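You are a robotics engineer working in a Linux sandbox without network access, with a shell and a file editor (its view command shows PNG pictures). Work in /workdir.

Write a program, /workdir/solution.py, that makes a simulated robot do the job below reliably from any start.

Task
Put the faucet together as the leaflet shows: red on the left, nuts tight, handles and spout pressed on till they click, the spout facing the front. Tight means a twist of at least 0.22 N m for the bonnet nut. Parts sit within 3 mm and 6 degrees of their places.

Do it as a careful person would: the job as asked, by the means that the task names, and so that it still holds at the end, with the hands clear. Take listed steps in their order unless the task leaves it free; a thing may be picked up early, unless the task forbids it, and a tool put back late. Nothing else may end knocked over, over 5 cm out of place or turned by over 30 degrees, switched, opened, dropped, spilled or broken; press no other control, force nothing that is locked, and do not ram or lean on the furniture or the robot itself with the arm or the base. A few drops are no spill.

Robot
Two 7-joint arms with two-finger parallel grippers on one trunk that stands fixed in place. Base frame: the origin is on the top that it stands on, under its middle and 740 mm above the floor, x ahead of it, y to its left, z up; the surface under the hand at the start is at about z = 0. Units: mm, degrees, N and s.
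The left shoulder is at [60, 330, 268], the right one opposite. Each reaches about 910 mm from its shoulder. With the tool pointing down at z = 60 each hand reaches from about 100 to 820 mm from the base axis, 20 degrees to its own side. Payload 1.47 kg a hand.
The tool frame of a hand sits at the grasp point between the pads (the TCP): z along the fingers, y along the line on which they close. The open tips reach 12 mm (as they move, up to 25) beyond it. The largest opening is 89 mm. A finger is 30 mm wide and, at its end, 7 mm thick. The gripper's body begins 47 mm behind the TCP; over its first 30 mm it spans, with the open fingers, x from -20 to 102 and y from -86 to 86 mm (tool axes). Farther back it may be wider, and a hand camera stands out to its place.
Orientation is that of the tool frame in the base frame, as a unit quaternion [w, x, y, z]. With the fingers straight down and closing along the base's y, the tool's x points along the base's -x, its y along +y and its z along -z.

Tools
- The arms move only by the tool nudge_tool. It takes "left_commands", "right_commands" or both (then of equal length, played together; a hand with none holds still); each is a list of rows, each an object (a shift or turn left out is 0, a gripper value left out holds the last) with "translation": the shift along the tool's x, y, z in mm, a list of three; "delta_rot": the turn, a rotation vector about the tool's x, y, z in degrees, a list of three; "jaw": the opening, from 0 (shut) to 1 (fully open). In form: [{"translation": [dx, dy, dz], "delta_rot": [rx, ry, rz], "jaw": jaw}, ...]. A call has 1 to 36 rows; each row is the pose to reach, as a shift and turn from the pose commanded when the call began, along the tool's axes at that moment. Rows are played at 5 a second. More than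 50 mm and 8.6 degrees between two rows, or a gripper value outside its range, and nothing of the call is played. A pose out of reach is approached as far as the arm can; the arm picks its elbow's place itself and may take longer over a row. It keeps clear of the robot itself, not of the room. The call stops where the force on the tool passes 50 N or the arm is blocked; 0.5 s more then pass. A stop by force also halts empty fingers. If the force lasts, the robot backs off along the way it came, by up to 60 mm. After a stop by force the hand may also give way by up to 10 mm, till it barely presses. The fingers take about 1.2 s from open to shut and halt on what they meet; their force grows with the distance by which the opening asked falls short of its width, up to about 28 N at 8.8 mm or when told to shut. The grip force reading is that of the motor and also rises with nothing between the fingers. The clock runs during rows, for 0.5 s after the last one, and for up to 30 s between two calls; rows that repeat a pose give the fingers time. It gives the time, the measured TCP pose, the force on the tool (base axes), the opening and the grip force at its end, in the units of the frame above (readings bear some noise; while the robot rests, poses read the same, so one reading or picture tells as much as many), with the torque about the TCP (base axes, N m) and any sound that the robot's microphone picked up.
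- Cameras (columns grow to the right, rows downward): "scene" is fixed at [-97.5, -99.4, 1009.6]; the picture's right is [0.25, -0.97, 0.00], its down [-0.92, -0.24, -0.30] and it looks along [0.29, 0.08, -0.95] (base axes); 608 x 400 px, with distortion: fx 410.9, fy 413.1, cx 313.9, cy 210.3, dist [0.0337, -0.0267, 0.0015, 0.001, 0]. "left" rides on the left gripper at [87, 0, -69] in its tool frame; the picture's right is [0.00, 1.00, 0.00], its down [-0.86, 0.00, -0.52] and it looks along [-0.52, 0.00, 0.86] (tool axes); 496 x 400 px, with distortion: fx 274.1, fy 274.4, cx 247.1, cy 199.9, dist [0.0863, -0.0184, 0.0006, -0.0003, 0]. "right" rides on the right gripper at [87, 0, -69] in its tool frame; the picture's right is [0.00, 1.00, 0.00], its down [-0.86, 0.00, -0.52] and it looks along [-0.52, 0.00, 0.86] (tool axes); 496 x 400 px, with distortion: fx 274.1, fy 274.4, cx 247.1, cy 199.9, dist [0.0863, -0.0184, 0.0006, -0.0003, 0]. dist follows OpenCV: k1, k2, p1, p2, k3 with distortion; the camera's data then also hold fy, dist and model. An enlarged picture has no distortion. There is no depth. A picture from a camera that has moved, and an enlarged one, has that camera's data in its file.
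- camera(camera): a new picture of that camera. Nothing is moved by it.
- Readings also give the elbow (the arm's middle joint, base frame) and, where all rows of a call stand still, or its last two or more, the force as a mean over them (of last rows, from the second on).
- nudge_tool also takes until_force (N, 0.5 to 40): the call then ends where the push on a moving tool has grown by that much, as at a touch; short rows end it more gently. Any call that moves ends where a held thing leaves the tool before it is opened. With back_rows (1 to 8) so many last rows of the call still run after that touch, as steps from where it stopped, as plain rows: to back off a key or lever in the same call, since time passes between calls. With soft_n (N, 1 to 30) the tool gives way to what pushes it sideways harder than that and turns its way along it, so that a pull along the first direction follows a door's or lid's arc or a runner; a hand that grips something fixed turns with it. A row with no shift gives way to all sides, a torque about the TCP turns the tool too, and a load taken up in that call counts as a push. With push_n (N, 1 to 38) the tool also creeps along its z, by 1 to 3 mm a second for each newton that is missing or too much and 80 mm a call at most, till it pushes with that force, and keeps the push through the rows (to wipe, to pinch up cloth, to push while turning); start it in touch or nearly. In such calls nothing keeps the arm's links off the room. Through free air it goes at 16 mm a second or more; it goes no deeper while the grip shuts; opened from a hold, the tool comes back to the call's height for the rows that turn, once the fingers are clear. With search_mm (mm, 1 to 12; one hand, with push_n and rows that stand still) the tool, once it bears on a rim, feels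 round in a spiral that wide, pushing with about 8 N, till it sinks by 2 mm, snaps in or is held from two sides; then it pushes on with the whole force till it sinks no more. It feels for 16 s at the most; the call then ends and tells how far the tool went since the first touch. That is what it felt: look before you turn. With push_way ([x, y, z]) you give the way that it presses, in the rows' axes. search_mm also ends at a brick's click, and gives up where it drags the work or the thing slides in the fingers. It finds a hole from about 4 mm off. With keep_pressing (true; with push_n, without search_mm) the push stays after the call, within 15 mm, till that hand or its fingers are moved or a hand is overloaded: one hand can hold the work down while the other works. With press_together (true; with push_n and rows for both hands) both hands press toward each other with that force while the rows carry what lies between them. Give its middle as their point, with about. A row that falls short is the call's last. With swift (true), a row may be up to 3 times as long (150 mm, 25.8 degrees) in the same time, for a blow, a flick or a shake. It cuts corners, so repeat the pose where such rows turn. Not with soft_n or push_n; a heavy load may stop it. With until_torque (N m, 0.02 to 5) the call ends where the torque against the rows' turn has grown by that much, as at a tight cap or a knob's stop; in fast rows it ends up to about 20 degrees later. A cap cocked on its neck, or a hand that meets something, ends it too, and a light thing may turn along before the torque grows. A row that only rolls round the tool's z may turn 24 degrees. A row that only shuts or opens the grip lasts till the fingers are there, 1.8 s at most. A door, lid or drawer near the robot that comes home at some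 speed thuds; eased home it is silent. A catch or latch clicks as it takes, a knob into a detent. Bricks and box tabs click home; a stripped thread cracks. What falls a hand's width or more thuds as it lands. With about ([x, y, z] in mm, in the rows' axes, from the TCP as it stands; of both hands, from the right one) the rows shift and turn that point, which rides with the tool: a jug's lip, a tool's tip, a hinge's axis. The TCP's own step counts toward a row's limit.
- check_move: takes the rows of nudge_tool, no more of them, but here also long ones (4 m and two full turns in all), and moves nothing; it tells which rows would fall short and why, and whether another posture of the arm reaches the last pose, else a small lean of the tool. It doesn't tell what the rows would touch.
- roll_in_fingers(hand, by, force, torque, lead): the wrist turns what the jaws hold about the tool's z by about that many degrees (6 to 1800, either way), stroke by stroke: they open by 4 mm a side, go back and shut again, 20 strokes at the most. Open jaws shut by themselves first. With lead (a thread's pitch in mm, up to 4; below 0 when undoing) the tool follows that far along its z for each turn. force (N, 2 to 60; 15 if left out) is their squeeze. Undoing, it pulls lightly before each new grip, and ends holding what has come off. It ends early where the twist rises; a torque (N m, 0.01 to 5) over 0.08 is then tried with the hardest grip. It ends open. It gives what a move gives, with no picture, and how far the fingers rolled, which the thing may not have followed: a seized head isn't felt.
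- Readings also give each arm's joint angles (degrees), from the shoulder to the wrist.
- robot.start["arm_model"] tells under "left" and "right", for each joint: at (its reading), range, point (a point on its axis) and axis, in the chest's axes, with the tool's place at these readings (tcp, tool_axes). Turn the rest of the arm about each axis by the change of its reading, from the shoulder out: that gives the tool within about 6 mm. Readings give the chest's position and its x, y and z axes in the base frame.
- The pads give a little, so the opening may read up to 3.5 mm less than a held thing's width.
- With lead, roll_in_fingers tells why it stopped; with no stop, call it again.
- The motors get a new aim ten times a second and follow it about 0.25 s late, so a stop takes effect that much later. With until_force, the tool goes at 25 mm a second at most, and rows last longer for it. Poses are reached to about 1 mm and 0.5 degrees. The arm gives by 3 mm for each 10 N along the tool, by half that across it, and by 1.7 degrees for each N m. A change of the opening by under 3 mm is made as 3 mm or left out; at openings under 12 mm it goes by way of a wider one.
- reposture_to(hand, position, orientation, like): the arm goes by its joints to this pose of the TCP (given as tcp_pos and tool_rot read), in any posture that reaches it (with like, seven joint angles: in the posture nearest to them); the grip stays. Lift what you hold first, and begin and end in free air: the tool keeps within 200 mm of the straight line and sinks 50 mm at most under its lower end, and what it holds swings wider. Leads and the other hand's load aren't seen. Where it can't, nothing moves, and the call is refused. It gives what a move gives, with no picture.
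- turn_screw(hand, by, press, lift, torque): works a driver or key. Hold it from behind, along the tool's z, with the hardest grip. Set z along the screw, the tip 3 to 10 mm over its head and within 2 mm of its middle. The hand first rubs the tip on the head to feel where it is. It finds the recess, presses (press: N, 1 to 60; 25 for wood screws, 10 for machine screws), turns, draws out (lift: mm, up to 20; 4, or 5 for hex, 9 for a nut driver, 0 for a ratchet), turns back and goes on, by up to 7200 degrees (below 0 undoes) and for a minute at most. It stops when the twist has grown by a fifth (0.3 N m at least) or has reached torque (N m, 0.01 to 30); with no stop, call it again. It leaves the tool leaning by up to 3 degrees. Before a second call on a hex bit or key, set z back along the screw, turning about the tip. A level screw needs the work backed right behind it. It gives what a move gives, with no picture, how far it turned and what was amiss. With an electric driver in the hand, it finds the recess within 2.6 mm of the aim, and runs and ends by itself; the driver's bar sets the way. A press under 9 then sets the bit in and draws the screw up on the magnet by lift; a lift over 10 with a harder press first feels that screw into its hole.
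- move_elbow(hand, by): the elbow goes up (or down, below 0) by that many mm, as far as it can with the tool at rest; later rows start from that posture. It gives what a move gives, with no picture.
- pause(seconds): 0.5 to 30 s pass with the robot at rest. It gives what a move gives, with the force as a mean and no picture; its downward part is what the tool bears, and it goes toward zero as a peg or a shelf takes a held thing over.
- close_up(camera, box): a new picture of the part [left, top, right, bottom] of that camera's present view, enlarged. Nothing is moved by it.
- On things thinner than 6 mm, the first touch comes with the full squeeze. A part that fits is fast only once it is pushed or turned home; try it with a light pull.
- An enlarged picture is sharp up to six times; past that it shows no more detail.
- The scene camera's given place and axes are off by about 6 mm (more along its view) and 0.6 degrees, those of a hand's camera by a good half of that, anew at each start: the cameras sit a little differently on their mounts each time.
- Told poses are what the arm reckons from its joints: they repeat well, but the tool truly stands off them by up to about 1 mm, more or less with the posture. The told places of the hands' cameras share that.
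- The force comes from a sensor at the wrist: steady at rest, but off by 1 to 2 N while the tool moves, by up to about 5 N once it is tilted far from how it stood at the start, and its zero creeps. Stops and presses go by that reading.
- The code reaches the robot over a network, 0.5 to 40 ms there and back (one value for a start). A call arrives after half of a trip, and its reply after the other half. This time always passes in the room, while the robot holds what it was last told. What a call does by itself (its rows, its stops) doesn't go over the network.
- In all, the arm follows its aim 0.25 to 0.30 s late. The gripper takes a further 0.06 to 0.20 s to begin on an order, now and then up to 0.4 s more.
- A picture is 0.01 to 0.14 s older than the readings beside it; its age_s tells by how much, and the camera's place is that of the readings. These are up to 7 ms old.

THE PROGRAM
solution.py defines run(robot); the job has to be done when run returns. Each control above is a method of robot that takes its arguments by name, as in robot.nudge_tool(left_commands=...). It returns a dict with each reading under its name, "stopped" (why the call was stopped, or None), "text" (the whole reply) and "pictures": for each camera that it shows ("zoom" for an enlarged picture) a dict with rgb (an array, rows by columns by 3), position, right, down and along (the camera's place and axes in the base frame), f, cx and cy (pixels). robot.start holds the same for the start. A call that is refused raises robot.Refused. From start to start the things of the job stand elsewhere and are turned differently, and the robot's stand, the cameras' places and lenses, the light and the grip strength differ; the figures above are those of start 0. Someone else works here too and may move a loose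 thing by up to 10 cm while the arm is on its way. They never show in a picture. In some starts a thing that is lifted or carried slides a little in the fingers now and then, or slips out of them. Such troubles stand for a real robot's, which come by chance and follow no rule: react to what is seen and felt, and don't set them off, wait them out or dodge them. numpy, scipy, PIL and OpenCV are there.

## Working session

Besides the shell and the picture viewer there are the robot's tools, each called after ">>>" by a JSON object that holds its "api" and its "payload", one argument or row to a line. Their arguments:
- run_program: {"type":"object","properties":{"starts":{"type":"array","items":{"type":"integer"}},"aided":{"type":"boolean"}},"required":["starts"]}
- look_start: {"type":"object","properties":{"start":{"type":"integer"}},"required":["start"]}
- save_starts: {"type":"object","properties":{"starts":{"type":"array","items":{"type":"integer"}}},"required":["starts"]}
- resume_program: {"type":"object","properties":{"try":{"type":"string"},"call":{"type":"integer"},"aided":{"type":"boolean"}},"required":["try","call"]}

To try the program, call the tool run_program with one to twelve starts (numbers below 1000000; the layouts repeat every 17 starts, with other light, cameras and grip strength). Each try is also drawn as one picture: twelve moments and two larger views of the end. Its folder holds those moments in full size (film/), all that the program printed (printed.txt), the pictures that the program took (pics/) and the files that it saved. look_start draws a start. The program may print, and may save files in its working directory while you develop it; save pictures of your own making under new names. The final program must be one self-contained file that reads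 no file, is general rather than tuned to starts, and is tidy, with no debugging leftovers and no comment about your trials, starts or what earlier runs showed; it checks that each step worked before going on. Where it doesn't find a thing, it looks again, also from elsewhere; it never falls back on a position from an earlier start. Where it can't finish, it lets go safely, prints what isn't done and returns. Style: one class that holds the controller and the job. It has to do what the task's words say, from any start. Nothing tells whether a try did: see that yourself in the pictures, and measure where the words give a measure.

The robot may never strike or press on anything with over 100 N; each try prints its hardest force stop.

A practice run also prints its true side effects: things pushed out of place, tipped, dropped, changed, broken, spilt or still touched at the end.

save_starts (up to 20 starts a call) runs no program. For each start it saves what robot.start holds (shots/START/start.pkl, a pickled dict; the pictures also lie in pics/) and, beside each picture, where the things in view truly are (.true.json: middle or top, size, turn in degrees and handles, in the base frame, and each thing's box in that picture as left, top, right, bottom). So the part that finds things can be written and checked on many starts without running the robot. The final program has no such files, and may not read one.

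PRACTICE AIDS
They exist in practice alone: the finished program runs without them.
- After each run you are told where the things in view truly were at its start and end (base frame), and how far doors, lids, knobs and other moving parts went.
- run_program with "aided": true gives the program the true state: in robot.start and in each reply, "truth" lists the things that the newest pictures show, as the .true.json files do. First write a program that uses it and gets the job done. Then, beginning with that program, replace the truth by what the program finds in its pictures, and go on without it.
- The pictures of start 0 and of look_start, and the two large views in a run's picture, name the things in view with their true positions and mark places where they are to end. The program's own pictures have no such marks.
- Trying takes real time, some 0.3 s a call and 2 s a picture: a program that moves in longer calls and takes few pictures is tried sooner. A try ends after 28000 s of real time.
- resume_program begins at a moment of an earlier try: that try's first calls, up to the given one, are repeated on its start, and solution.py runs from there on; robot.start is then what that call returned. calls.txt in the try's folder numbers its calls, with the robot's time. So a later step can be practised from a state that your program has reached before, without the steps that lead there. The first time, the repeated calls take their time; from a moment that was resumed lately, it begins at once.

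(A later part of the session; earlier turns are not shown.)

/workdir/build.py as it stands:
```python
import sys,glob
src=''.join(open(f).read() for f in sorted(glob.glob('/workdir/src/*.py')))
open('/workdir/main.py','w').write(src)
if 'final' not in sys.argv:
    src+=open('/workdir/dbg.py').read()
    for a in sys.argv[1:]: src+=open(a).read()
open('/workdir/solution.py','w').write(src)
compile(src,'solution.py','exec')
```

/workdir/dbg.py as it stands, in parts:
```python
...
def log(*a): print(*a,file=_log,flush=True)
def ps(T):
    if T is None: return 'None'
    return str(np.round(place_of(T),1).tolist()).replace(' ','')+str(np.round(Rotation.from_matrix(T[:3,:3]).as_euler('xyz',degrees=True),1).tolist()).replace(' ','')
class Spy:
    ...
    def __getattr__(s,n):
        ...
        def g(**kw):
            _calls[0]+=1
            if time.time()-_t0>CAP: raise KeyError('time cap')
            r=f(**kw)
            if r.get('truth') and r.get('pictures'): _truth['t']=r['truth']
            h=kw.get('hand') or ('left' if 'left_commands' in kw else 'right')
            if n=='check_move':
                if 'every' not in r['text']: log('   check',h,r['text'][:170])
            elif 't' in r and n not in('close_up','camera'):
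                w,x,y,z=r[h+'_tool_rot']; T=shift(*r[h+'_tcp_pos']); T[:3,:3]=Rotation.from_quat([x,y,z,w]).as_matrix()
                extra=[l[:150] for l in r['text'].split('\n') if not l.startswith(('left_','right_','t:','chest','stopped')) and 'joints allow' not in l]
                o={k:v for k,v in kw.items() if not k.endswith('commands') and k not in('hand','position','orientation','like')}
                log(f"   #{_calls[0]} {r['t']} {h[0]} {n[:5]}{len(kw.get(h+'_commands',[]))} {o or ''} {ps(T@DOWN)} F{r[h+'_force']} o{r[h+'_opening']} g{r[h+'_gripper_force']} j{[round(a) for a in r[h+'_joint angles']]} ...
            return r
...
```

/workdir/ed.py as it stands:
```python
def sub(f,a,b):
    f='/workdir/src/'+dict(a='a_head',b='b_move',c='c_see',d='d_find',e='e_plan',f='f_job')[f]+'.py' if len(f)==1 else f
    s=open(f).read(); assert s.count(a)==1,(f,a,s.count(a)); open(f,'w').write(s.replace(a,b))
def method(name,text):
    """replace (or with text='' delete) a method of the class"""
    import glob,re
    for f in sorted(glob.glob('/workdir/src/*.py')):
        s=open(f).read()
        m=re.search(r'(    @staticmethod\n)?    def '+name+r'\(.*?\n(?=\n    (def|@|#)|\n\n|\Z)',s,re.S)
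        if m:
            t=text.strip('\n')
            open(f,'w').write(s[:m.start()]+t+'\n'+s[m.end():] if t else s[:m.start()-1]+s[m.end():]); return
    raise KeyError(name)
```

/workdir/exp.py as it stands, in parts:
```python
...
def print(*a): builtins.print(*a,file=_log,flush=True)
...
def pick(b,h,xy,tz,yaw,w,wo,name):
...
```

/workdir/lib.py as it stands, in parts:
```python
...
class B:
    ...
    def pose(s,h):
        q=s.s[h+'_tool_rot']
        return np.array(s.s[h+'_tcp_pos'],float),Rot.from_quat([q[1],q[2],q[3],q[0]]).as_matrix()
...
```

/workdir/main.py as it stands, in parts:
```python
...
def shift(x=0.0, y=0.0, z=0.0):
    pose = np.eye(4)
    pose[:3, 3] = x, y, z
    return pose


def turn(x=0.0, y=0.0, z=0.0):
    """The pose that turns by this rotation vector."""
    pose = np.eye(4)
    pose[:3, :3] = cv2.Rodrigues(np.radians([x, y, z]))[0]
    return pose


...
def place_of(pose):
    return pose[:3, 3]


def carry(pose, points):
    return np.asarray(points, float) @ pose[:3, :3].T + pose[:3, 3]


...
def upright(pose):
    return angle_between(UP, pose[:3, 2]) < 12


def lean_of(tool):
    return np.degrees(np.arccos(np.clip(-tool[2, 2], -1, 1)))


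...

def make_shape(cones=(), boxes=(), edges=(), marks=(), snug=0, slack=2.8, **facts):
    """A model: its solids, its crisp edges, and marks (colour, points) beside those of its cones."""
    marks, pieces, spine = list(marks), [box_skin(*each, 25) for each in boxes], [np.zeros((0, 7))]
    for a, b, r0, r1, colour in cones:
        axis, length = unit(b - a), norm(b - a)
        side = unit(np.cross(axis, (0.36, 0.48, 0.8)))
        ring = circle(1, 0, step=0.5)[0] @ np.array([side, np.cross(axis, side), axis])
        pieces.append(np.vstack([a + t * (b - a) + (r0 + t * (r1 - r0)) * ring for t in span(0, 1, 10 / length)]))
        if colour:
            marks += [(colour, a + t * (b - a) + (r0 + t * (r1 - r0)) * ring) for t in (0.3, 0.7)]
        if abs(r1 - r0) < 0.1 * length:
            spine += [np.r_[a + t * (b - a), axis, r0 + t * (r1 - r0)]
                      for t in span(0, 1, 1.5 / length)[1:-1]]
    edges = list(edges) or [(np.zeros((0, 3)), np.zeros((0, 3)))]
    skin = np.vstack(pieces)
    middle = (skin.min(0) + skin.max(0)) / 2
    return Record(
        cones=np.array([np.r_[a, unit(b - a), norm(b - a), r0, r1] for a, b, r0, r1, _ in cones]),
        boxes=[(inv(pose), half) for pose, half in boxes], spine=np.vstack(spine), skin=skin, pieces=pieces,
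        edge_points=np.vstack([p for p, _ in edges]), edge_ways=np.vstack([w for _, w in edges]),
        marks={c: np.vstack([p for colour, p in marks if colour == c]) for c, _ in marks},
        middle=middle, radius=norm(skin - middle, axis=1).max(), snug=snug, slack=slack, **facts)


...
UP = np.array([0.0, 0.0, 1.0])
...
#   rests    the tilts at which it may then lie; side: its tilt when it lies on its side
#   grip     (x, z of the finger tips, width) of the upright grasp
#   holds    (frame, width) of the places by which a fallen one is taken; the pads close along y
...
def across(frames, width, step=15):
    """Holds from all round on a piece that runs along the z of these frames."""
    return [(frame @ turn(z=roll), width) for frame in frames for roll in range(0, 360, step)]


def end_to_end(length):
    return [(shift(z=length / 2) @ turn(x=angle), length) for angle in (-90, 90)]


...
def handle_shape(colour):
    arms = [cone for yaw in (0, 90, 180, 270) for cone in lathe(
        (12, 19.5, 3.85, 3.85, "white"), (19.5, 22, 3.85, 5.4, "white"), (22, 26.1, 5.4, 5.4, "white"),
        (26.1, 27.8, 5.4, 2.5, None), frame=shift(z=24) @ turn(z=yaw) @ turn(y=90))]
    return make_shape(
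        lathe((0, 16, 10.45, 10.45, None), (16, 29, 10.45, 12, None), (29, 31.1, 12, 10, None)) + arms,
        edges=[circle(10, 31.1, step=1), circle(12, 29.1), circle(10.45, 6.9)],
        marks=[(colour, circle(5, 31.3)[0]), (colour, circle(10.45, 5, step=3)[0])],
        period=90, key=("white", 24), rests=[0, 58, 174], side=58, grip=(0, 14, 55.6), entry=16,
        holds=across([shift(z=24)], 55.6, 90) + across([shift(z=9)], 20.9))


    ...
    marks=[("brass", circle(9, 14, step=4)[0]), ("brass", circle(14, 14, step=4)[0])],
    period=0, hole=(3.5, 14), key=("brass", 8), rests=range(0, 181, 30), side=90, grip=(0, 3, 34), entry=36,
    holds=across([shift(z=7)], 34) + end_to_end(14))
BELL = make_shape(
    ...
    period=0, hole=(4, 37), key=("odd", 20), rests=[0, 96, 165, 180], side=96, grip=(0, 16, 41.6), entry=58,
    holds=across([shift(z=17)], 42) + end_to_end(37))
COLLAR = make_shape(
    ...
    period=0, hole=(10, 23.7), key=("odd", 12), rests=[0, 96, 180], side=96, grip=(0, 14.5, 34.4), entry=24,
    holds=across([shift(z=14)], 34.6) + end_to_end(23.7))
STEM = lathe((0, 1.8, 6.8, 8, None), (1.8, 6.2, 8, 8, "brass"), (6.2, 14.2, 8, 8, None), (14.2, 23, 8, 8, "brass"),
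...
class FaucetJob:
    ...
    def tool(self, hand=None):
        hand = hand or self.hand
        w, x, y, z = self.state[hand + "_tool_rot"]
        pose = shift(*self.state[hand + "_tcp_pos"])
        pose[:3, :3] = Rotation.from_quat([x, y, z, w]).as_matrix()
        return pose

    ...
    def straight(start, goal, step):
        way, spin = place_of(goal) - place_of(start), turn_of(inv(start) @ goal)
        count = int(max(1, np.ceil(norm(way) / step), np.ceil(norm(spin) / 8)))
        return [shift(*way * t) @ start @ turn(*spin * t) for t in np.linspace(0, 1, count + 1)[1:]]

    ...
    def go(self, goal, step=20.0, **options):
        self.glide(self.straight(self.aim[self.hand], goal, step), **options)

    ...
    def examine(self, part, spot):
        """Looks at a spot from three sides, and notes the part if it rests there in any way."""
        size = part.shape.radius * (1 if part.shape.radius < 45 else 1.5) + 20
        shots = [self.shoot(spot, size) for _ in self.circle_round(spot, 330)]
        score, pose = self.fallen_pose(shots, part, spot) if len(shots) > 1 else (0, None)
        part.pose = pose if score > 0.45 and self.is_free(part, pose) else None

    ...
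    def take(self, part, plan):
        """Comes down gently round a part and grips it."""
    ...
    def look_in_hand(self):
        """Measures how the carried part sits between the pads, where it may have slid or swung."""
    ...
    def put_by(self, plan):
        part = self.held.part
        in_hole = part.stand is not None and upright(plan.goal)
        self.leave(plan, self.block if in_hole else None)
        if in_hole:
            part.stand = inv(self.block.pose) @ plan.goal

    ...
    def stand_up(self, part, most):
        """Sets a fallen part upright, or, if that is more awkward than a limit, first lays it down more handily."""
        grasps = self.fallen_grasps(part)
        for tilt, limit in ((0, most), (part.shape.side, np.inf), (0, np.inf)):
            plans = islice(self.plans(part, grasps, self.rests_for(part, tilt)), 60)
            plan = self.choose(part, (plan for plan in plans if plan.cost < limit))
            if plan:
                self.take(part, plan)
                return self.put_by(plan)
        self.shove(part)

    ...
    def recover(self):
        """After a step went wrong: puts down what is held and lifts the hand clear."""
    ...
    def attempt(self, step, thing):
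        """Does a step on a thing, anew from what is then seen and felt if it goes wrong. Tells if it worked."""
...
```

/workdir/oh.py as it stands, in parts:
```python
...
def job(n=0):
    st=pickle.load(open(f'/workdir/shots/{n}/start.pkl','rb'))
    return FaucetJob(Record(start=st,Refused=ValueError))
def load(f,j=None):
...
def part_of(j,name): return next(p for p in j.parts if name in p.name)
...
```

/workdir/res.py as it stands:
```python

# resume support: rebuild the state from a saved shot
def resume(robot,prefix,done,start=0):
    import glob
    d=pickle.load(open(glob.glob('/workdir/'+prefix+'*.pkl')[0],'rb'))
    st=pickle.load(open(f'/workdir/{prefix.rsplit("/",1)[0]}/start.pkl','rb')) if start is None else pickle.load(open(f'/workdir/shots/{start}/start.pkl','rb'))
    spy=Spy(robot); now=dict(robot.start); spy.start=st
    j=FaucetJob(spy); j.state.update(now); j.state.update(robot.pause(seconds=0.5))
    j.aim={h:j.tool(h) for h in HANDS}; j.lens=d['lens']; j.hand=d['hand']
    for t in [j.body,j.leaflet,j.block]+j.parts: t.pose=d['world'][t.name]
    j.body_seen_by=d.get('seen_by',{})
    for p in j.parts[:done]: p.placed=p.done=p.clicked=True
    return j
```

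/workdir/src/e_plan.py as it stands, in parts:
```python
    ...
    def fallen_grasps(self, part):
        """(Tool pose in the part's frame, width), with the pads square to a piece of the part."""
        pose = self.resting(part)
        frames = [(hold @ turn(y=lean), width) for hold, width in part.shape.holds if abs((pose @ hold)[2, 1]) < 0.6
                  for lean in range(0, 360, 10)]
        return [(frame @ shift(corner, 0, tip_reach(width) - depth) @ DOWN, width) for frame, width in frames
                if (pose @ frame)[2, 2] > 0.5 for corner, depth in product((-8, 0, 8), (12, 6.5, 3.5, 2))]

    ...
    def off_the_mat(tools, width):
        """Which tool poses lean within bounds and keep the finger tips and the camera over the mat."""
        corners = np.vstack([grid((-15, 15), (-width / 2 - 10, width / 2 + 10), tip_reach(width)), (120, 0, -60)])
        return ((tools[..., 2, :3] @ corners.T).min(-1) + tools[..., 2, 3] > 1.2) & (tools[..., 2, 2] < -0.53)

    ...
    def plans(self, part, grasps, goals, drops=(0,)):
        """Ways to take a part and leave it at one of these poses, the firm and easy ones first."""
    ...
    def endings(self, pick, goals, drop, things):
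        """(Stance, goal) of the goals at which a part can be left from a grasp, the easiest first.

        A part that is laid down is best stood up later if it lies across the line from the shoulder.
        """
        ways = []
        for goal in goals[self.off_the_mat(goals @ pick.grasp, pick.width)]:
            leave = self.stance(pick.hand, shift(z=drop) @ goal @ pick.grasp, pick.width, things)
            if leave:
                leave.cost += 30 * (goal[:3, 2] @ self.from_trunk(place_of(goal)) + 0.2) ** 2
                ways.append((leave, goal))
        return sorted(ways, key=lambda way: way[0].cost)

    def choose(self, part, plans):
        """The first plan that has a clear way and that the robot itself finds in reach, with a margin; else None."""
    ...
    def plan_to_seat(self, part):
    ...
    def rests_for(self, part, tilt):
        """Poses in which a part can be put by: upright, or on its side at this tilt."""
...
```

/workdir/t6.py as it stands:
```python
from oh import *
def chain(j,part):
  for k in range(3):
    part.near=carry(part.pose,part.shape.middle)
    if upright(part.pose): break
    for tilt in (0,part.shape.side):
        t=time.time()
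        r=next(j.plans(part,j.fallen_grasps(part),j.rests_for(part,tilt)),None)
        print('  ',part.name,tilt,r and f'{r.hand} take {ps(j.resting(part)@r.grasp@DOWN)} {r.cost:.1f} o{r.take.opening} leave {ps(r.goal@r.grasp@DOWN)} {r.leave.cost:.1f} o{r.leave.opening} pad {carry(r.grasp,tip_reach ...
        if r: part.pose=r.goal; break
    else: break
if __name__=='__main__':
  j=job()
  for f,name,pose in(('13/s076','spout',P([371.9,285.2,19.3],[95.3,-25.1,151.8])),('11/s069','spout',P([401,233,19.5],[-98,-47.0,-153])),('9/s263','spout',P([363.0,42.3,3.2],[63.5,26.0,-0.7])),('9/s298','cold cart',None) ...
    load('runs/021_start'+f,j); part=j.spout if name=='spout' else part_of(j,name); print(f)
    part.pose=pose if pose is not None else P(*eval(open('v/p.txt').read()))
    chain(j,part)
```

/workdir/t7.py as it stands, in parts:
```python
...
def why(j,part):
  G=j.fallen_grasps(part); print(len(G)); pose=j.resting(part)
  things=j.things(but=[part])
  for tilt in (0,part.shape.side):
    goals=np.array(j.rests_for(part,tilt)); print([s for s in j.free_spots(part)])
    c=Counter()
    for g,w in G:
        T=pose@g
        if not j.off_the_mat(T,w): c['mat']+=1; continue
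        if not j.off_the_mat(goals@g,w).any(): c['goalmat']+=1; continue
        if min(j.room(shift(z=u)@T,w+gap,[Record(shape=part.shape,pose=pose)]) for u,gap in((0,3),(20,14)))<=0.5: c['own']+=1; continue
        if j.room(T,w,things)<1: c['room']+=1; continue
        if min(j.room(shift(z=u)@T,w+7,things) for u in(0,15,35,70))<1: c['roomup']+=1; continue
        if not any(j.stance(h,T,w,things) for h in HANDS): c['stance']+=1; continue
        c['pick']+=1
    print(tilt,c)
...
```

```bash
cd /workdir && python3 - <<'E'
from ed import *
sub('a','snug=0, slack=2.8, **facts','snug=0, slack=2.8, rights=0, **facts')
sub('a','snug=snug, slack=slack, **facts','snug=snug, slack=slack, rights=rights, **facts')
sub('a','''#   grip     (x''','''#   rights   let go at this tilt, it settles on its foot
#   grip     (x''')
sub('a','''    holds=across([shift(z=7)], 34) + end_to_end(14))''','''    rights=15, holds=across([shift(z=7)], 34) + end_to_end(14))''')
sub('a','''    holds=across([shift(z=17)], 42) + end_to_end(37))''','''    rights=15, holds=across([shift(z=17)], 42) + end_to_end(37))''')
sub('a','''    holds=across([shift(z=14)], 34.6) + end_to_end(23.7))''','''    rights=15, holds=across([shift(z=14)], 34.6) + end_to_end(23.7))''')
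sub('f','''        grasps = self.fallen_grasps(part)
        for tilt, limit in ((0, most), (part.shape.side, np.inf), (0, np.inf)):''','''        shape, grasps = part.shape, self.fallen_grasps(part)
        for tilt, limit in ((shape.rights, most), (shape.side, np.inf), (shape.rights, np.inf)):''')
sub('e','''        ways = []
        for goal in goals[self.off_the_mat(goals @ pick.grasp, pick.width)]:
''','''        goals, ways = goals[self.off_the_mat(goals @ pick.grasp, pick.width)], []
        leans = lean_of(goals @ pick.grasp)
        for goal in goals[leans < leans.min(initial=90) + 0.01]:
''')
sub('a','np.clip(-tool[2, 2], -1, 1)','np.clip(-tool[..., 2, 2], -1, 1)')
sub('t6.py','for tilt in (0,part.shape.side)','for tilt in (part.shape.rights,part.shape.side)')
sub('t6.py','if upright(part.pose): break','if part.pose[2,2]>0.9: break')
sub('t7.py','for tilt in (0,part.shape.side)','for tilt in (part.shape.rights,part.shape.side)')
E
cat > t9.py <<'E'
from t7 import *
from t6 import chain
j=job()
def lie(p,tilt,yaw,spin=0,xy=(400,-450)):
    T=turn(z=yaw)@turn(y=tilt)@turn(z=spin)
    return shift(*xy,-carry(T,p.shape.skin)[:,2].min())@T
for name,tilt,spin in (('collar',97,0),('collar',180,0),('hot bonnet',90,0),('hot bonnet',180,0),('hot trim',97,0),('hot trim',180,0),('hot trim',165,0),('hot handle',58,45),('hot handle',174,45),('hot handle',180,0),('hot cart',83,0),('hot cart',103,0),('rod',88,0)):
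  for yaw in (0,80):
    load('runs/022_start11/s068',j); p=part_of(j,name); p.pose=lie(p,tilt,yaw,spin); p.near=place_of(p.pose)
    print(name,tilt,yaw); chain(j,p)
    if tilt==180: break
E
python3 t9.py | sed 's/pad .*weak/weak/'
```

```text
collar 97 0
   spout collar 15 right take [429.1,-450.0,30.1][0.0,-27.0,180.0] 6.8 o56.6 leave [397.1,-628.9,35.3][0.0,55.0,-108.0] 16.7 o56.6 weak 3.5 3.6
collar 97 80
   spout collar 15 right take [405.0,-421.4,30.1][0.0,-27.0,-100.0] 7.2 o56.6 leave [397.1,-628.9,35.3][0.0,55.0,-108.0] 16.7 o56.6 weak 3.5 3.3
collar 180 0
   spout collar 15 None 0.2
   spout collar 96 right take [396.9,-461.5,30.1][0.0,50.0,-105.0] 18.3 o56.6 leave [413.7,-610.0,31.9][0.0,-34.0,-144.0] 5.4 o56.6 weak 4.2 3.3
   spout collar 15 right take [386.2,-630.1,30.4][0.0,-26.0,36.0] 6.9 o56.6 leave [397.1,-628.9,35.3][0.0,55.0,-108.0] 16.7 o56.6 weak 3.5 3.4
hot bonnet 90 0
   hot bonnet nut 15 right take [424.3,-450.0,31.0][0.0,-30.0,180.0] 11.2 o56 leave [397.2,-628.6,31.5][0.0,45.0,-108.0] 12.1 o56 weak 7.2 1.8
hot bonnet 90 80
   hot bonnet nut 15 right take [404.2,-426.0,31.0][0.0,-30.0,-100.0] 11.5 o56 leave [397.2,-628.6,31.5][0.0,45.0,-108.0] 12.1 o56 weak 7.2 2.9
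hot bonnet 180 0
   hot bonnet nut 15 None 0.2
   hot bonnet nut 90 None 0.2
hot trim 97 0
   hot trim bell 15 right take [433.5,-450.0,30.9][0.0,-37.0,180.0] 8.6 o64 leave [397.9,-626.5,40.3][0.0,45.0,-108.0] 12.1 o64 weak 2.5 3.2
hot trim 97 80
   hot trim bell 15 right take [405.2,-420.6,39.3][0.0,-37.0,-100.0] 9.4 o64 leave [395.2,-634.9,37.8][0.0,45.0,-108.0] 12.1 o64 weak 2.7 3.3
hot trim 180 0
   hot trim bell 15 None 0.4
   hot trim bell 96 None 0.7
hot trim 165 0
   hot trim bell 15 None 0.3
   hot trim bell 96 None 0.7
hot trim 165 80
   hot trim bell 15 None 0.4
   hot trim bell 96 right take [404.2,-426.1,29.7][-0.0,45.0,80.0] 14.5 o64 leave [401.9,-618.6,43.7][0.0,-24.0,-144.0] 3.0 o64 weak 2.5 3.4
   hot trim bell 15 right take [391.3,-626.3,29.0][0.0,-26.0,36.0] 5.7 o64 leave [398.4,-625.0,35.8][0.0,55.0,-108.0] 16.7 o64 weak 2.4 3.4
hot handle 58 0
   hot handle 0 None 0.1
   hot handle 58 None 0.4
hot handle 58 80
   hot handle 0 None 0.1
   hot handle 58 None 0.4
hot handle 174 0
   hot handle 0 None 0.3
   hot handle 58 None 0.3
hot handle 174 80
   hot handle 0 None 0.3
   hot handle 58 None 0.3
hot handle 180 0
   hot handle 0 None 0.3
   hot handle 58 None 0.3
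hot cart 83 0
   hot cartridge 0 right take [452.3,-450.0,37.8][0.0,-33.0,180.0] 14.5 o32.5 leave [381.8,-633.2,55.4][0.0,50.0,-144.0] 14.9 o32.5 weak 9.6 4.0
hot cart 83 80
   hot cartridge 0 right take [408.0,-404.4,34.3][0.0,43.0,80.0] 18.5 o32.5 leave [335.9,-491.6,49.0][0.0,-40.0,144.0] 8.3 o32.5 weak 7.4 4.2
hot cart 103 0
   hot cartridge 0 None 0.2
   hot cartridge 83 right take [417.8,-450.0,32.1][0.0,-13.0,180.0] 6.2 o40.1 leave [474.9,-495.7,28.6][0.0,7.0,-108.0] 2.0 o40.1 weak 5.4 6.4
   hot cartridge 0 right take [487.5,-457.1,37.8][0.0,33.0,72.0] 16.8 o32.5 leave [338.2,-493.2,55.4][0.0,-50.0,144.0] 12.3 o32.5 weak 9.6 4.0
hot cart 103 80
   hot cartridge 0 None 0.2
   hot cartridge 83 right take [402.6,-435.5,35.6][0.0,3.0,80.0] 6.5 o40.1 leave [416.6,-608.0,30.8][0.0,-17.0,-144.0] 1.8 o40.1 weak 5.1 6.5
   hot cartridge 0 right take [380.5,-634.2,37.8][0.0,33.0,-144.0] 16.7 o32.5 leave [233.1,-661.4,55.4][-0.0,-50.0,72.0] 12.4 o32.5 weak 9.6 3.8
rod 88 0
   lift rod 0 right take [518.6,-450.0,30.0][0.0,-38.0,180.0] 24.9 o36 leave [326.8,388.8,125.5][-0.0,50.0,-89.9] 14.2 o36 weak 17.6 0.5
rod 88 80
   lift rod 0 left take [420.6,-333.2,30.0][0.0,38.0,80.0] 28.1 o36 leave [349.0,415.3,125.5][0.0,-50.0,-169.9] 12.3 o36 weak 17.6 0.7
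```

```bash
cd /workdir && python3 - <<'E'
from ed import *
sub('e','product((-8, 0, 8), (12, 6.5, 3.5, 2))','product((-11, -6, 0, 6, 11), (12, 6.5, 3.5, 2))')
sub('a','''holds=across([shift(z=17)], 42) + end_to_end(37))''','''holds=across([shift(z=17)], 42) + across([shift(z=1), shift(z=8)], 48) + end_to_end(37))''')
sub('a','''holds=across([shift(z=14)], 34.6) + end_to_end(23.7))''','''holds=across([shift(z=14)], 34.6) + across([shift(z=4)], 39) + end_to_end(23.7))''')
sub('a','''side=58, grip=(0, 14, 55.6), entry=16,
        holds=across([shift(z=24)], 55.6, 90) + across([shift(z=9)], 20.9))''','''side=90, grip=(0, 14, 55.6), entry=16,
        holds=across([shift(z=24)], 55.6, 90) + across([shift(z=9)], 20.9)
        + [(turn(z=yaw) @ shift(x, 0, 24), 44) for yaw in range(45, 360, 90) for x in (-15, 0, 15)])''')
E
python3 t9.py | sed 's/weak/w/' | grep -v None
```

```text
collar 97 0
   spout collar 15 right take [421.7,-450.0,29.6][0.0,-27.0,180.0] 5.8 o61 leave [396.9,-629.5,27.9][0.0,55.0,-108.0] 16.7 o61 pad [ 9.87 -0.   12.11] w 2.6 3.4
collar 97 80
   spout collar 15 right take [403.8,-428.7,29.6][0.0,-27.0,-100.0] 6.2 o61 leave [396.9,-629.5,27.9][0.0,55.0,-108.0] 16.7 o61 pad [ 9.87 -0.   12.11] w 2.6 3.6
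collar 180 0
   spout collar 96 right take [413.4,-453.6,31.7][0.0,-30.0,165.0] 10.0 o61 leave [414.8,-609.2,34.1][-0.0,54.0,36.0] 15.9 o61 pad [-1.88 -0.5  12.63] w 6.0 6.7
   spout collar 15 right take [392.2,-625.7,29.8][0.0,-26.0,36.0] 6.0 o61 leave [396.9,-629.5,27.9][0.0,55.0,-108.0] 16.7 o61 pad [ 9.87 -0.   12.11] w 2.6 3.6
hot bonnet 90 0
   hot bonnet nut 15 right take [422.6,-450.0,32.0][0.0,-30.0,180.0] 12.0 o56 leave [396.8,-629.9,30.1][0.0,45.0,-108.0] 12.1 o56 pad [ 6.03 -0.   10.45] w 8.0 2.5
hot bonnet 90 80
   hot bonnet nut 15 right take [403.9,-427.8,32.0][0.0,-30.0,-100.0] 12.3 o56 leave [396.8,-629.9,30.1][0.0,45.0,-108.0] 12.1 o56 pad [ 6.03 -0.   10.45] w 8.0 2.7
hot bonnet 180 0
hot trim 97 0
   hot trim bell 15 right take [425.2,-450.0,32.7][0.0,-27.0,180.0] 5.2 o70 leave [397.0,-629.3,32.3][0.0,55.0,-108.0] 16.7 o70 pad [ 9.87 -0.   16.11] w 1.9 5.3
hot trim 97 80
   hot trim bell 15 right take [404.4,-425.2,32.7][0.0,-27.0,-100.0] 5.6 o70 leave [397.0,-629.3,32.3][0.0,55.0,-108.0] 16.7 o70 pad [ 9.87 -0.   16.11] w 1.9 4.6
hot trim 180 0
   hot trim bell 96 right take [410.3,-452.7,35.4][0.0,-30.0,165.0] 6.1 o70 leave [412.7,-610.8,34.2][-0.0,54.0,36.0] 15.9 o70 pad [ 0.78  0.21 21.39] w 2.1 7.9
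   hot trim bell 15 right take [394.7,-623.9,32.9][0.0,-26.0,36.0] 5.3 o70 leave [397.0,-629.3,32.3][0.0,55.0,-108.0] 16.7 o70 pad [ 9.87 -0.   16.11] w 1.9 5.6
hot trim 165 0
   hot trim bell 96 right take [410.7,-450.0,38.7][0.0,-15.0,180.0] 3.1 o70 leave [412.7,-610.8,34.2][0.0,54.0,36.0] 15.9 o70 pad [ 0.8  -0.   21.39] w 2.1 7.8
   hot trim bell 15 right take [394.7,-623.9,32.9][0.0,-26.0,36.0] 5.3 o70 leave [397.0,-629.3,32.3][0.0,55.0,-108.0] 16.7 o70 pad [ 9.87 -0.   16.11] w 1.9 5.6
hot trim 165 80
   hot trim bell 96 right take [404.5,-440.3,38.6][-4.0,-15.5,-113.4] 3.7 o70 leave [412.7,-610.8,34.2][-0.0,54.0,36.0] 15.9 o70 pad [ 0.78  0.21 21.39] w 2.1 8.6
   hot trim bell 15 right take [394.7,-623.9,32.9][0.0,-26.0,36.0] 5.3 o70 leave [397.0,-629.3,32.3][0.0,55.0,-108.0] 16.7 o70 pad [ 9.87 -0.   16.11] w 1.9 5.9
hot handle 58 0
   hot handle 0 right take [423.0,-450.0,28.2][0.0,-18.0,180.0] 5.8 o66 leave [396.2,-621.9,29.8][0.0,40.0,-153.0] 10.7 o66 pad [ 7.6  -7.6  11.95] w 4.3 7.1
hot handle 58 80
   hot handle 0 right take [404.0,-427.3,28.2][0.0,-18.0,-100.0] 6.4 o66 leave [396.2,-621.9,29.8][0.0,40.0,-153.0] 10.7 o66 pad [ 7.6  -7.6  11.95] w 4.3 5.7
hot handle 174 0
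   hot handle 90 right take [409.5,-450.0,29.2][0.0,-34.0,-180.0] 9.5 o66 leave [409.5,-613.1,31.4][0.0,50.0,36.0] 14.0 o66 pad [ 4.16 -4.16 21.68] w 4.3 6.1
   hot handle 0 right take [386.1,-630.1,29.6][-0.0,50.0,-144.0] 19.2 o66 leave [245.2,-645.2,32.7][0.0,-40.0,135.0] 8.3 o66 pad [ 5.45 -5.45 14.81] w 5.3 5.0
hot handle 174 80
   hot handle 90 right take [401.6,-440.7,29.2][0.0,-34.0,-100.0] 9.8 o66 leave [409.5,-613.1,31.4][0.0,50.0,36.0] 14.0 o66 pad [ 4.16 -4.16 21.68] w 4.3 6.6
   hot handle 0 right take [386.1,-630.1,29.6][-0.0,50.0,-144.0] 19.2 o66 leave [245.2,-645.2,32.7][0.0,-40.0,135.0] 8.3 o66 pad [ 5.45 -5.45 14.81] w 5.3 4.4
hot handle 180 0
   hot handle 90 right take [405.1,-455.1,40.0][-0.0,-40.0,135.0] 14.5 o42.9 leave [419.8,-605.6,29.4][0.0,50.0,36.0] 14.0 o42.9 pad [ 6.2   6.2  10.12] w 7.4 5.3
   hot handle 0 right take [386.1,-630.1,29.6][-0.0,50.0,-144.0] 19.2 o66 leave [243.3,-646.5,32.7][0.0,-40.0,117.0] 8.3 o66 pad [ 5.45  5.45 14.81] w 5.3 3.8
hot cart 83 0
   hot cartridge 0 right take [453.1,-450.0,35.5][0.0,-33.0,180.0] 14.5 o32.5 leave [383.8,-631.8,56.0][0.0,50.0,-144.0] 14.9 o32.5 pad [-1.18  0.   40.15] w 9.6 4.9
hot cart 83 80
   hot cartridge 0 right take [409.5,-396.2,31.8][0.0,43.0,80.0] 19.6 o32.5 leave [333.1,-489.6,57.0][0.0,-40.0,144.0] 8.3 o32.5 pad [-0.42  0.   38.16] w 8.5 4.7
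hot cart 103 0
   hot cartridge 83 right take [423.6,-450.0,30.8][0.0,-13.0,180.0] 5.5 o40.1 leave [476.7,-490.0,29.4][0.0,7.0,-108.0] 2.0 o40.1 pad [ 6.5 -0.  20. ] w 4.8 6.7
   hot cartridge 0 right take [487.7,-456.2,35.5][0.0,-33.0,-108.0] 14.7 o32.5 leave [383.8,-631.8,56.0][0.0,50.0,-144.0] 14.9 o32.5 pad [-1.18  0.   40.15] w 9.6 5.2
hot cart 103 80
   hot cartridge 83 right take [404.4,-424.8,32.0][0.0,3.0,80.0] 5.8 o40.1 leave [407.3,-614.7,31.2][0.0,-17.0,-144.0] 1.8 o40.1 pad [ 4.49  0.   25.96] w 4.4 6.5
   hot cartridge 0 right take [379.8,-634.7,35.5][0.0,-33.0,36.0] 14.7 o32.5 leave [383.8,-631.8,56.0][0.0,50.0,-144.0] 14.9 o32.5 pad [-1.18  0.   40.15] w 9.6 4.9
rod 88 0
   lift rod 0 right take [515.3,-450.0,30.7][0.0,-38.0,180.0] 19.7 o36 leave [326.8,388.0,122.2][-0.0,50.0,-89.9] 14.3 o36 pad [ -4.39   0.   100.32] w 12.5 1.2
rod 88 80
   lift rod 0 left take [420.0,-336.4,30.7][0.0,38.0,80.0] 23.1 o36 leave [349.8,415.4,122.2][0.0,-50.0,-169.9] 12.3 o36 pad [ -4.39   0.   100.32] w 12.5 2.3
```

```bash
cd /workdir && python3 - <<'E'
from ed import *
sub('a','rests=range(0, 181, 30), side=90,','rests=range(0, 181, 30), side=96,')
E
cat > x3.py <<'E'
CAP=4000
def put(j,part,tilt):
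    plan=j.choose(part,j.plans(part,j.fallen_grasps(part),j.rests_for(part,tilt)))
    j.take(part,plan); j.put_by(plan)
    part.near=place_of(part.pose); j.examine(part,carry(part.pose,part.shape.key[1]*UP))
def flip(j,part):
    part.near=place_of(part.pose)
    put(j,part,84 if not part.shape.period else 60); put(j,part,170 if not part.shape.period else 140)
def drop(j,part,way,tilt=0):
    plan=j.plan_to_seat(part); j.take(part,plan)
    j.go(shift(z=part.shape.entry+6)@j.tool(),6)
    a=shift(z=75-part.shape.entry)@j.tool(); j.go(a)
    poses=j.straight(a,shift(*way)@a@turn(y=tilt),20)
    rows=j.rows(poses); rows[max(0,len(rows)-3)]['jaw']=min(1,(plan.width+15)/89)
    j.state.update(j.robot.nudge_tool(**{j.hand+'_commands':rows})); j.aim[j.hand]=poses[-1]
    j.recover()
def case(j,name,f,*a):
    part=next(p for p in j.parts if name in p.name)
    log('==== SETUP',name)
    try: f(j,part,*a)
    except Exception: log(traceback.format_exc()); j.recover()
    part.pose=None
    log('==== CASE',name); t=time.time()
    print(name,j.attempt(j.make_ready,part),ps(part.pose),round(time.time()-t))
E
cat > x1.py <<'E'
def run(robot):
    j=resume(robot,'runs/019_start5/s067',0,None)
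    for name in ('hot bonnet','hot trim','collar','hot handle'): case(j,name,flip)
E
grep -B3 -A18 "^ survey" runs/019_start5/log.txt | cut -c1-150
```

```text
   #88 152.2 r nudge15  [324.0,-538.9,402.3][-0.2,9.8,164.8] F[0.9,0.4,0.2] o88.8 g0.1 j[9,-42,-31,120,-20,88,-2]  
   #89 154.0 r repos0 {'position': [324.4481441802634,-538.6804618907806,402.2169477245277],'orientation': [0.010965849863488638,0.9875227991766883,-0
   shot s057_glance
 survey 
     faucet body [319.5,-0.2,0.0][0.0,0.0,-0.1]
     leaflet [495.6,81.8,0.0][0.0,0.0,4.0]
     drilled block [247.8,326.3,0.0][0.0,0.0,-66.2]
     hot cartridge [224.9,57.4,0.0][0.0,0.0,0.0]
     cold cartridge [418.1,276.3,0.0][0.0,0.0,0.0]
     hot bonnet nut [341.6,-233.9,0.0][0.0,0.0,0.0]
     cold bonnet nut [122.7,-188.2,0.0][0.0,0.0,0.0]
     hot trim bell [424.8,-8.1,0.0][0.0,0.0,0.0]
     cold trim bell [25.9,-189.1,0.0][0.0,0.0,0.0]
     spout collar [508.5,-360.7,0.0][0.0,0.0,0.0]
     hot handle [384.3,-331.9,0.0][0.0,0.0,29.6]
     cold handle [477.6,-202.6,0.0][0.0,0.0,-0.4]
     spout [294.8,303.6,5.0][-0.8,0.0,-158.1]
     lift rod [190.8,377.2,6.0][-2.2,2.6,-63.3] (215.0s)
 choose hot cartridge right take [224.9,57.4,53.6][0.0,-0.0,-120.0] 4.7 o32.8 leave [319.6,50.6,98.1][0.0,-0.0,-120.1] 0.0 o32.8 drop 0 (9.4s)
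   #93 163.7 r nudge24  [224.1,57.4,98.0][0.2,-0.1,-120.0] F[0.7,0.0,0.1] o88.8 g0.0 j[-3,8,70,137,-12,41,16]  
   #94 164.6 r move_0 {'by': 150} [224.3,57.2,98.0][0.2,-0.1,-120.0] F[0.2,0.3,0.2] o88.8 g0.0 j[-3,8,70,137,-12,41,16]  ['right hand out of reach,app
   shot s058_glance
```

```bash
cd /workdir && sed -i 's/s067/s057/' x1.py && python3 build.py res.py x3.py x1.py
```

```text
(no output)
```

>>> {"api": "resume_program", "payload": {
  "try": "019_start5",
  "call": 89,
  "aided": true
}}

```text
start 5: the program ran to its end; ended at 1599 s after 633 calls; force stops 0; side effects: none; picture: runs/023_start5/film.png
truly, at the start (base frame, mm): hot cartridge middle [224.0, 58.0, 28.0], turned 104.0 degrees; trim bell middle [425.0, -8.0, 18.0], turned -170.0 degrees; cold cartridge middle [419.0, 278.0, 28.0], turned 7.0 degrees; trim bell middle [26.0, -190.0, 18.0], turned 107.0 degrees; spout collar middle [509.0, -361.0, 12.0], turned -164.0 degrees; lift rod middle [194.0, 376.0, 66.0], turned -66.0 degrees; bonnet nut middle [342.0, -234.0, 7.0], turned -89.0 degrees; hot handle middle [384.0, -332.0, 16.0], turned -150.0 degrees; bonnet nut middle [122.0, -188.0, 7.0], turned 133.0 degrees; cold handle middle [478.0, -203.0, 16.0], turned -90.0 degrees; faucet spout middle [258.0, 287.0, 84.0], turned -66.0 degrees; leaflet middle [592.0, 89.0, 133.0], turned -86.0 degrees; drilled block middle [247.0, 326.0, 14.0], turned -66.0 degrees
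truly, at the end (base frame, mm): hot cartridge middle [224.0, 58.0, 28.0], turned 104.0 degrees; trim bell middle [426.0, -6.0, 18.0], turned -173.0 degrees; cold cartridge middle [419.0, 278.0, 28.0], turned 7.0 degrees; trim bell middle [26.0, -190.0, 18.0], turned 107.0 degrees; spout collar middle [483.0, -423.0, 12.0], turned -29.0 degrees; lift rod middle [194.0, 376.0, 66.0], turned -66.0 degrees; bonnet nut middle [399.0, -623.0, 7.0], turned 35.0 degrees; hot handle middle [260.0, -641.0, 16.0], turned -108.0 degrees; bonnet nut middle [122.0, -188.0, 7.0], turned 133.0 degrees; cold handle middle [478.0, -203.0, 16.0], turned -90.0 degrees; faucet spout middle [258.0, 287.0, 84.0], turned -66.0 degrees
hot bonnet nut: a move ended early: out of reach
hot bonnet nut: it is no longer where it was
hot bonnet nut: something has come in the way of the hand
hot bonnet nut: it is no longer where it was
hot bonnet nut: a move ended early: stopped in row 21 (left hand): the arm was blocked; the commanded pose is now the measured one
hot bonnet True [399.0,-623.3,0.1][-0.1,-0.7,-1.2] 322
hot trim True [425.2,-6.5,0.4][-0.6,-0.2,0.7] 31
collar True [482.4,-422.4,-0.1][0.0,0.1,-2.2] 223
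hot handle True [259.7,-640.9,-0.1][-0.0,0.2,72.3] 329
```

```bash
cd /workdir; cat > sm.sh <<'E'
# sm.sh run [from] [to] [width]: log without calls and locates
awk -v a="${2:-.}" -v b="${3:-@@@}" '!on && $0~a {on=1; print; next} on{print; if($0~b) exit}' runs/$1/log.txt | grep -v '^   [#s]\|^ locate\|take ok\|leave ok\|recover ok\|seek ok' | sed 's/stopped in row \([0-9]*\) ([a-z]* hand): /ROW\1 /; s/; the commanded.*//; s/\(look_in_hand[^]]*]\[[^]]*]\) \([0-9.]*\).* \([0-9.]*\)\[.* \([0-9.]*\)\[.*(/\1 \2 \3 \4 (/; s/\.0\([],]\)/\1/g' | cut -c1-${4:-190}
E
sh sm.sh 023_start5
```

```text
==== SETUP hot bonnet
 choose hot bonnet nut left take [346.6,-225.2,29.7][0,50,60] 13.3 o56 leave [322.5,-207.3,29.9][0,-34,-36] 9.6 o56 drop 0 (9.0s)
 look_at_grip hot bonnet nut [17.6,0,-27][45.9,-22.5,-69.6] (0.5s)
 look_in_hand hot bonnet nut [16.3,0.1,-26.2][45.3,-22.3,-69.4] 0.75 0.80 0.80 (0.7s)
 sink short 1.7 off [-0.4  -0.46] (4.8s)
 fallen_pose hot bonnet nut [ 339.2  -219.42   17.72] 0.55 [318.6,-207.5,16.5][-166.2,3.2,-171.7] (6.4s)
 choose hot bonnet nut left take [316.6,-202.3,27.1][0,4.2,111.2] 0.1 o56 leave [341.9,-214.3,27.4][0,-0,72] 0.8 o56 drop 0 (12.8s)
 look_in_hand hot bonnet nut [-3.2,-0.3,-16.9][-179.9,-4,0.4] 0.36 0.36 0.94 (0.7s)
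 sink short -1.2 off [-0.21 -0.03] (7.5s)
   check left left hand would fall short: row 18, 19, 20, 21, 22, 23, 24 (row 18: the arm would meet the other arm; short by 3.0 mm and 5.0 degrees; no clear posture reaches the last p
 fallen_pose hot bonnet nut [ 339.95 -220.17    8.67] 0.62 [337.8,-223.5,13.6][-179.6,-0.1,178.5] (6.1s)
==== CASE hot bonnet
 !seek: a move ended early: out of reach
 fallen_pose hot bonnet nut [ 332.21 -222.14    8.  ] 0.65 [337.8,-223.8,13.7][179.1,-1.4,88.8] (6.7s)
 choose none (0.3s)
 choose hot bonnet nut left take [343.1,-215.8,29.7][0,48.4,56.1] 12.5 o56 leave [322.5,-207.3,29.8][0,-34,-36] 21.3 o56 drop 0 (11.1s)
 !take: it is no longer where it was
 !stand_up: it is no longer where it was
 fallen_pose hot bonnet nut [ 338.93 -217.97    8.  ] 0.64 [337.7,-223.5,13.9][179.8,-3.4,12.6] (6.8s)
 choose none (0.4s)
 choose hot bonnet nut left take [345.1,-212.5,28.1][-4.5,57.5,49.6] 17.3 o56 leave [345.9,-201.8,33.4][0,-24,-108] 9.6 o56 drop 0 (14.3s)
 !take: something has come in the way of the hand
 !stand_up: something has come in the way of the hand
 choose none (0.3s)
 choose hot bonnet nut left take [347.1,-214,28.3][-3.1,57,41.6] 17.1 o56 leave [345.9,-201.8,33.4][-0,-24,-108] 9.6 o56 drop 0 (5.1s)
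 !take: it is no longer where it was
 !stand_up: it is no longer where it was
 !seek: a move ended early: ROW21 the arm was blocked
 fallen_pose hot bonnet nut [ 339.12 -217.83    8.  ] 0.69 [337.9,-223.5,13.9][179.5,1.4,-174.5] (5.0s)
 choose none (0.2s)
 choose hot bonnet nut left take [343.3,-215.5,29.8][-1.1,48.7,53.9] 12.8 o56 leave [322.5,-207.3,29.8][-0,-34,-36] 21.3 o56 drop 0 (9.8s)
 look_in_hand hot bonnet nut [8.2,0.1,-20.3][148.8,41.5,138.1] 0.00 0.87 0.86 (0.6s)
 sink short 0.8 off [ 0.25 -0.22] (7.5s)
 stand_up ok (41.9s)
 fallen_pose hot bonnet nut [ 338. -216.   24.] 0.81 [329,-212.9,16.3][-77.4,86.3,-112.9] (4.4s)
 choose hot bonnet nut right take [347.3,-225.9,31.6][0,-29.2,144.5] 4.0 o56 leave [396.8,-629.9,30.1][0,45,-108] 12.1 o56 drop 0 (5.4s)
 look_in_hand hot bonnet nut [11.4,-0.3,-24.2][0.8,56.5,-178.8] 0.69 0.79 0.81 (0.6s)
 sink short 2.5 off [ 0.49 -0.59] (6.3s)
 stand_up ok (29.8s)
 fallen_pose hot bonnet nut [ 399.07 -623.4     8.  ] 0.78 [399,-623.3,0.1][-0.1,-0.7,-1.2] (4.7s)
==== SETUP hot trim
 choose hot trim bell right take [427.4,-12.6,29.1][0,-30,120] 4.3 o70 leave [483.1,-490.5,31.9][-0,54,72] 16.0 o70 drop 0 (12.2s)
 !take: it is not in the fingers
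Traceback (most recent call last):
  File "solution.py", line 1680, in case
    try: f(j,part,*a)
         ~^^^^^^^^^^^
  File "solution.py", line 1668, in flip
    put(j,part,84 if not part.shape.period else 60); put(j,part,170 if not part.shape.period else 140)
    ~~~^^^^^^^^^^^^^^^^^^^^^^^^^^^^^^^^^^^^^^^^^^^^
  File "solution.py", line 1664, in put
    j.take(part,plan); j.put_by(plan)
    ~~~~~~^^^^^^^^^^^
  File "solution.py", line 1624, in g
    try: r=f(self,*a,**k)
           ~^^^^^^^^^^^^^
  File "solution.py", line 1267, in take
    self.check_hold()
    ~~~~~~~~~~~~~~~^^
  File "solution.py", line 1283, in check_hold
    raise RuntimeError("it is not in the fingers")
RuntimeError: it is not in the fingers

==== CASE hot trim
 fallen_pose hot trim bell [425.07  -6.06  20.  ] 0.91 [425.2,-6.5,0.4][-0.6,-0.2,0.7] (4.5s)
==== SETUP collar
 choose spout collar right take [515.8,-368.1,32][0,-30,135] 4.1 o56.6 leave [474.2,-438,32.9][0,54,-108] 15.9 o56.6 drop 0 (14.3s)
 look_at_grip spout collar [-7,-0.3,-32.7][-22.2,-20.7,-130.9] (0.7s)
 look_in_hand spout collar [-5.6,-0.1,-34.1][-22.4,-20.6,-130.8] 0.78 0.84 0.84 (0.8s)
 sink short 0.8 off [0.19 0.13] (5.5s)
 fallen_pose spout collar [ 479.95 -420.14   20.51] 0.71 [476.8,-413.4,19.7][-155,82.9,98.8] (3.9s)
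 choose spout collar right take [477,-412.6,30.1][0,-23.6,-106.4] 2.8 o61 leave [473.7,-424.5,30][0,50,-144] 14.4 o61 drop 0 (16.2s)
 look_in_hand spout collar [-4.2,-0,-10.1][-179.9,61.1,179.9] 0.50 0.91 0.91 (0.8s)
 sink short 0.9 off [-0.48 -0.09] (7.3s)
 fallen_pose spout collar [ 479.98 -420.02   14.45] 0.75 [478.3,-420.9,23.6][-179.7,-0.2,-163.8] (4.0s)
==== CASE collar
 fallen_pose spout collar [ 478.77 -423.76   12.  ] 0.73 [478.4,-421,23.4][-179.9,0.1,-172.9] (3.9s)
 choose none (1.3s)
 choose spout collar right take [490,-428.5,31.5][0,-29.9,147.1] 4.0 o61 leave [485.7,-402.6,34.1][0,54,72] 15.9 o61 drop 0 (15.0s)
 look_in_hand spout collar [8.4,-0.1,-14.9][171.3,28.8,-17.6] 0.52 0.84 0.84 (0.9s)
 sink short 1.3 off [-0.13  0.42] (5.9s)
 stand_up ok (39.2s)
 fallen_pose spout collar [ 470. -416.   24.] 0.73 [471.2,-404.3,19.7][-179.1,83.6,76.4] (3.6s)
 choose spout collar right take [465.7,-425.2,29.9][0,-26.4,75.4] 3.4 o61 leave [483.1,-429.5,27.9][0,55,-72] 16.7 o61 drop 0 (11.2s)
 look_in_hand spout collar [14.1,-0.5,-19.6][-0,69.5,179.5] 0.34 0.88 0.88 (3.2s)
 sink short 0.7 off [0.52 0.46] (5.8s)
 stand_up ok (36.7s)
 fallen_pose spout collar [ 482.55 -422.66   12.  ] 0.91 [482.4,-422.4,-0.1][0,0.1,-2.2] (3.9s)
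==== SETUP hot handle
 choose hot handle right take [388.1,-332.9,34.7][0,-20,164.6] 1.8 o66 leave [384.5,-486.1,29.7][-0,40,72] 9.9 o66 drop 0 (15.0s)
 look_at_grip hot handle [-8.6,-0.2,-33.3][-14.4,-14,-133.2] (0.6s)
 look_in_hand hot handle [-7.5,0.3,-34.3][-14.2,-14,-135.1] 0.51 0.54 0.52 (1.1s)
 sink short 0.8 off [ 0.31 -0.06] (5.0s)
 fallen_pose hot handle [ 382.26 -493.04   20.96] 0.75 [375.7,-513.2,8.9][51.9,38.5,137] (39.8s)
 choose hot handle right take [376.8,-509.5,32.2][-0.3,-38.9,73.1] 6.8 o66 leave [384.2,-487.1,35.7][0,40,72] 10.0 o66 drop 0 (21.4s)
 look_in_hand hot handle [-17.3,0,-16][104.8,43.1,100.7] 0.56 0.61 0.61 (1.1s)
 sink short 1.8 off [ 0.06 -0.47] (5.1s)
 fallen_pose hot handle [ 381.68 -494.83   16.67] 0.73 [385.2,-482.9,31][179.8,-0.6,-63.2] (37.7s)
==== CASE hot handle
 fallen_pose hot handle [ 386. -484.   24.] 0.74 [385.4,-482.9,31.2][-179.5,-0.4,-153.2] (37.6s)
 choose none (0.7s)
 choose hot handle right take [379.1,-502.2,30.9][-0.1,-39.3,71.9] 7.0 o66 leave [375.4,-514.2,42.6][0,50,-108] 14.1 o66 drop 0 (19.9s)
 look_in_hand hot handle [17.6,-0.3,-14.6][-149.3,-26.2,126.7] 0.50 0.61 0.55 (1.0s)
 sink short 0.0 off [-0.1  -0.26] (5.4s)
 stand_up ok (41.8s)
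 fallen_pose hot handle [ 370. -508.   32.] 0.75 [374.5,-523.7,9.4][52.9,38.7,139.5] (39.1s)
 choose hot handle right take [381.1,-499.2,30][0.1,-21.9,-105.3] 2.7 o66 leave [254.5,-642.8,32.1][0,40,-153] 11.1 o66 drop 0 (20.1s)
 look_in_hand hot handle [14.2,-0.3,-29.3][29.4,26,-128.2] 0.40 0.74 0.67 (1.1s)
 sink short 1.0 off [ 0.   -0.16] (5.0s)
 stand_up ok (42.0s)
 fallen_pose hot handle [ 260.02 -640.17   24.  ] 0.77 [259.7,-640.9,-0.1][-0,0.2,72.3] (37.3s)
```

```bash
cd /workdir && grep -B6 -A4 "!seek" runs/023_start5/log.txt | grep -v "^ locate" | cut -c1-330; grep -B4 "no longer" runs/023_start5/log.txt | cut -c1-200
```

```text
 fallen_pose hot bonnet nut [ 339.95 -220.17    8.67] 0.62 [337.8,-223.5,13.6][-179.6,-0.1,178.5] (6.1s)
==== CASE hot bonnet
   #61 292.2 l nudge36  [308.1,-267.4,272.3][0.1,-9.9,57.0] F[0.1,-0.4,0.0] o88.8 g0.1 j[69,58,8,21,-14,107,-53]  ['left hand out of reach,approached as far as the arm can: row 2 (row 2: the arm is stretched; short by 14.0 mm and 0.0 degrees)']
 !seek: a move ended early: out of reach
   #62 293.0 l nudge1  [308.0,-267.2,272.5][0.1,-9.9,57.0] F[0.2,-0.4,0.2] o88.8 g0.1 j[69,57,8,22,-14,107,-53]  
 recover ok (0.3s)
   #63 301.4 l nudge36  [336.2,711.5,330.9][-0.7,1.2,-160.0] F[0.3,-0.7,0.5] o88.8 g0.1 j[-12,-4,-40,104,-2,78,-32]  
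   #64 303.6 l nudge8  [174.2,755.1,340.7][0.1,0.3,-135.3] F[-0.2,-0.9,0.4] o88.8 g0.1 j[-17,-13,-52,107,-10,82,-22]  
--
 !take: it is no longer where it was
 !stand_up: it is no longer where it was
   #135 465.4 l nudge10  [347.3,-213.7,132.8][-3.7,56.9,41.1] F[0.4,0.9,0.2] o88.8 g0.0 j[25,39,26,96,50,59,-123]  
 recover ok (1.4s)
   #136 471.5 l nudge36  [571.1,133.1,323.1][33.6,22.3,105.4] F[0.4,0.8,0.2] o88.8 g0.1 j[1,36,9,57,28,110,-67] stopped in row 21 (left hand): the arm was blocked; the commanded pose is now the measured ['the left wrist leant on something,up to 43 N','hardest press of base,trunk or arm so far: 42 N','stops so far: 1']
 !seek: a move ended early: stopped in row 21 (left hand): the arm was blocked; the commanded pose is now the measured one
   #137 472.2 l nudge1  [571.1,132.9,323.0][33.6,22.3,105.4] F[0.4,0.6,0.3] o88.8 g0.1 j[1,36,9,57,28,110,-67]  ['hardest press of base,trunk or arm so far: 42 N','stops so far: 1']
 recover ok (0.4s)
   #138 478.8 l nudge27  [174.2,754.9,340.0][-0.1,0.1,-135.2] F[-0.3,-0.7,0.3] o88.8 g0.2 j[-38,-9,-34,107,-5,81,-26]  ['hardest press of base,trunk or arm so far: 42 N','stops so far: 1']
   #139 480.2 l repos0  [174.5,754.6,339.5][0.0,0.1,-135.2] F[0.5,-0.6,0.5] o88.8 g0.0 j[-73,-8,-2,107,0,80,-30]  ['hardest press of base,trunk or arm so far: 42 N','stops so far: 1']
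   #93 372.1 l move_0 {'by': 150} [344.0,-215.9,75.0][-0.1,48.3,56.1] F[0.4,0.6,0.1] o88.8 g0.0 j[28,38,26,105,53,40,-118]  ['left hand out of reach,approached as far as the arm can: row 1']
   shot s022_glance
   shot s023_look_again_hot_bonnet_nut
 locate hot bonnet nut 0.00 [338.1,-223.5,13.7][179.1,-1.4,85.8] from [337.8,-223.8,13.7][179.1,-1.4,88.8] (0.1s)
 !take: it is no longer where it was
 !stand_up: it is no longer where it was
--
   #132 462.6 l nudge6  [347.3,-213.7,73.1][-3.5,57.0,41.3] F[0.1,0.9,0.6] o88.8 g0.1 j[25,46,26,95,50,54,-127]  
   shot s033_glance
   shot s034_look_again_hot_bonnet_nut
 locate hot bonnet nut 0.11 [337.9,-223.8,13.9][179.8,-3.4,12.1] from [338.0,-223.4,13.9][179.8,-3.4,18.4] (0.1s)
 !take: it is no longer where it was
 !stand_up: it is no longer where it was
```

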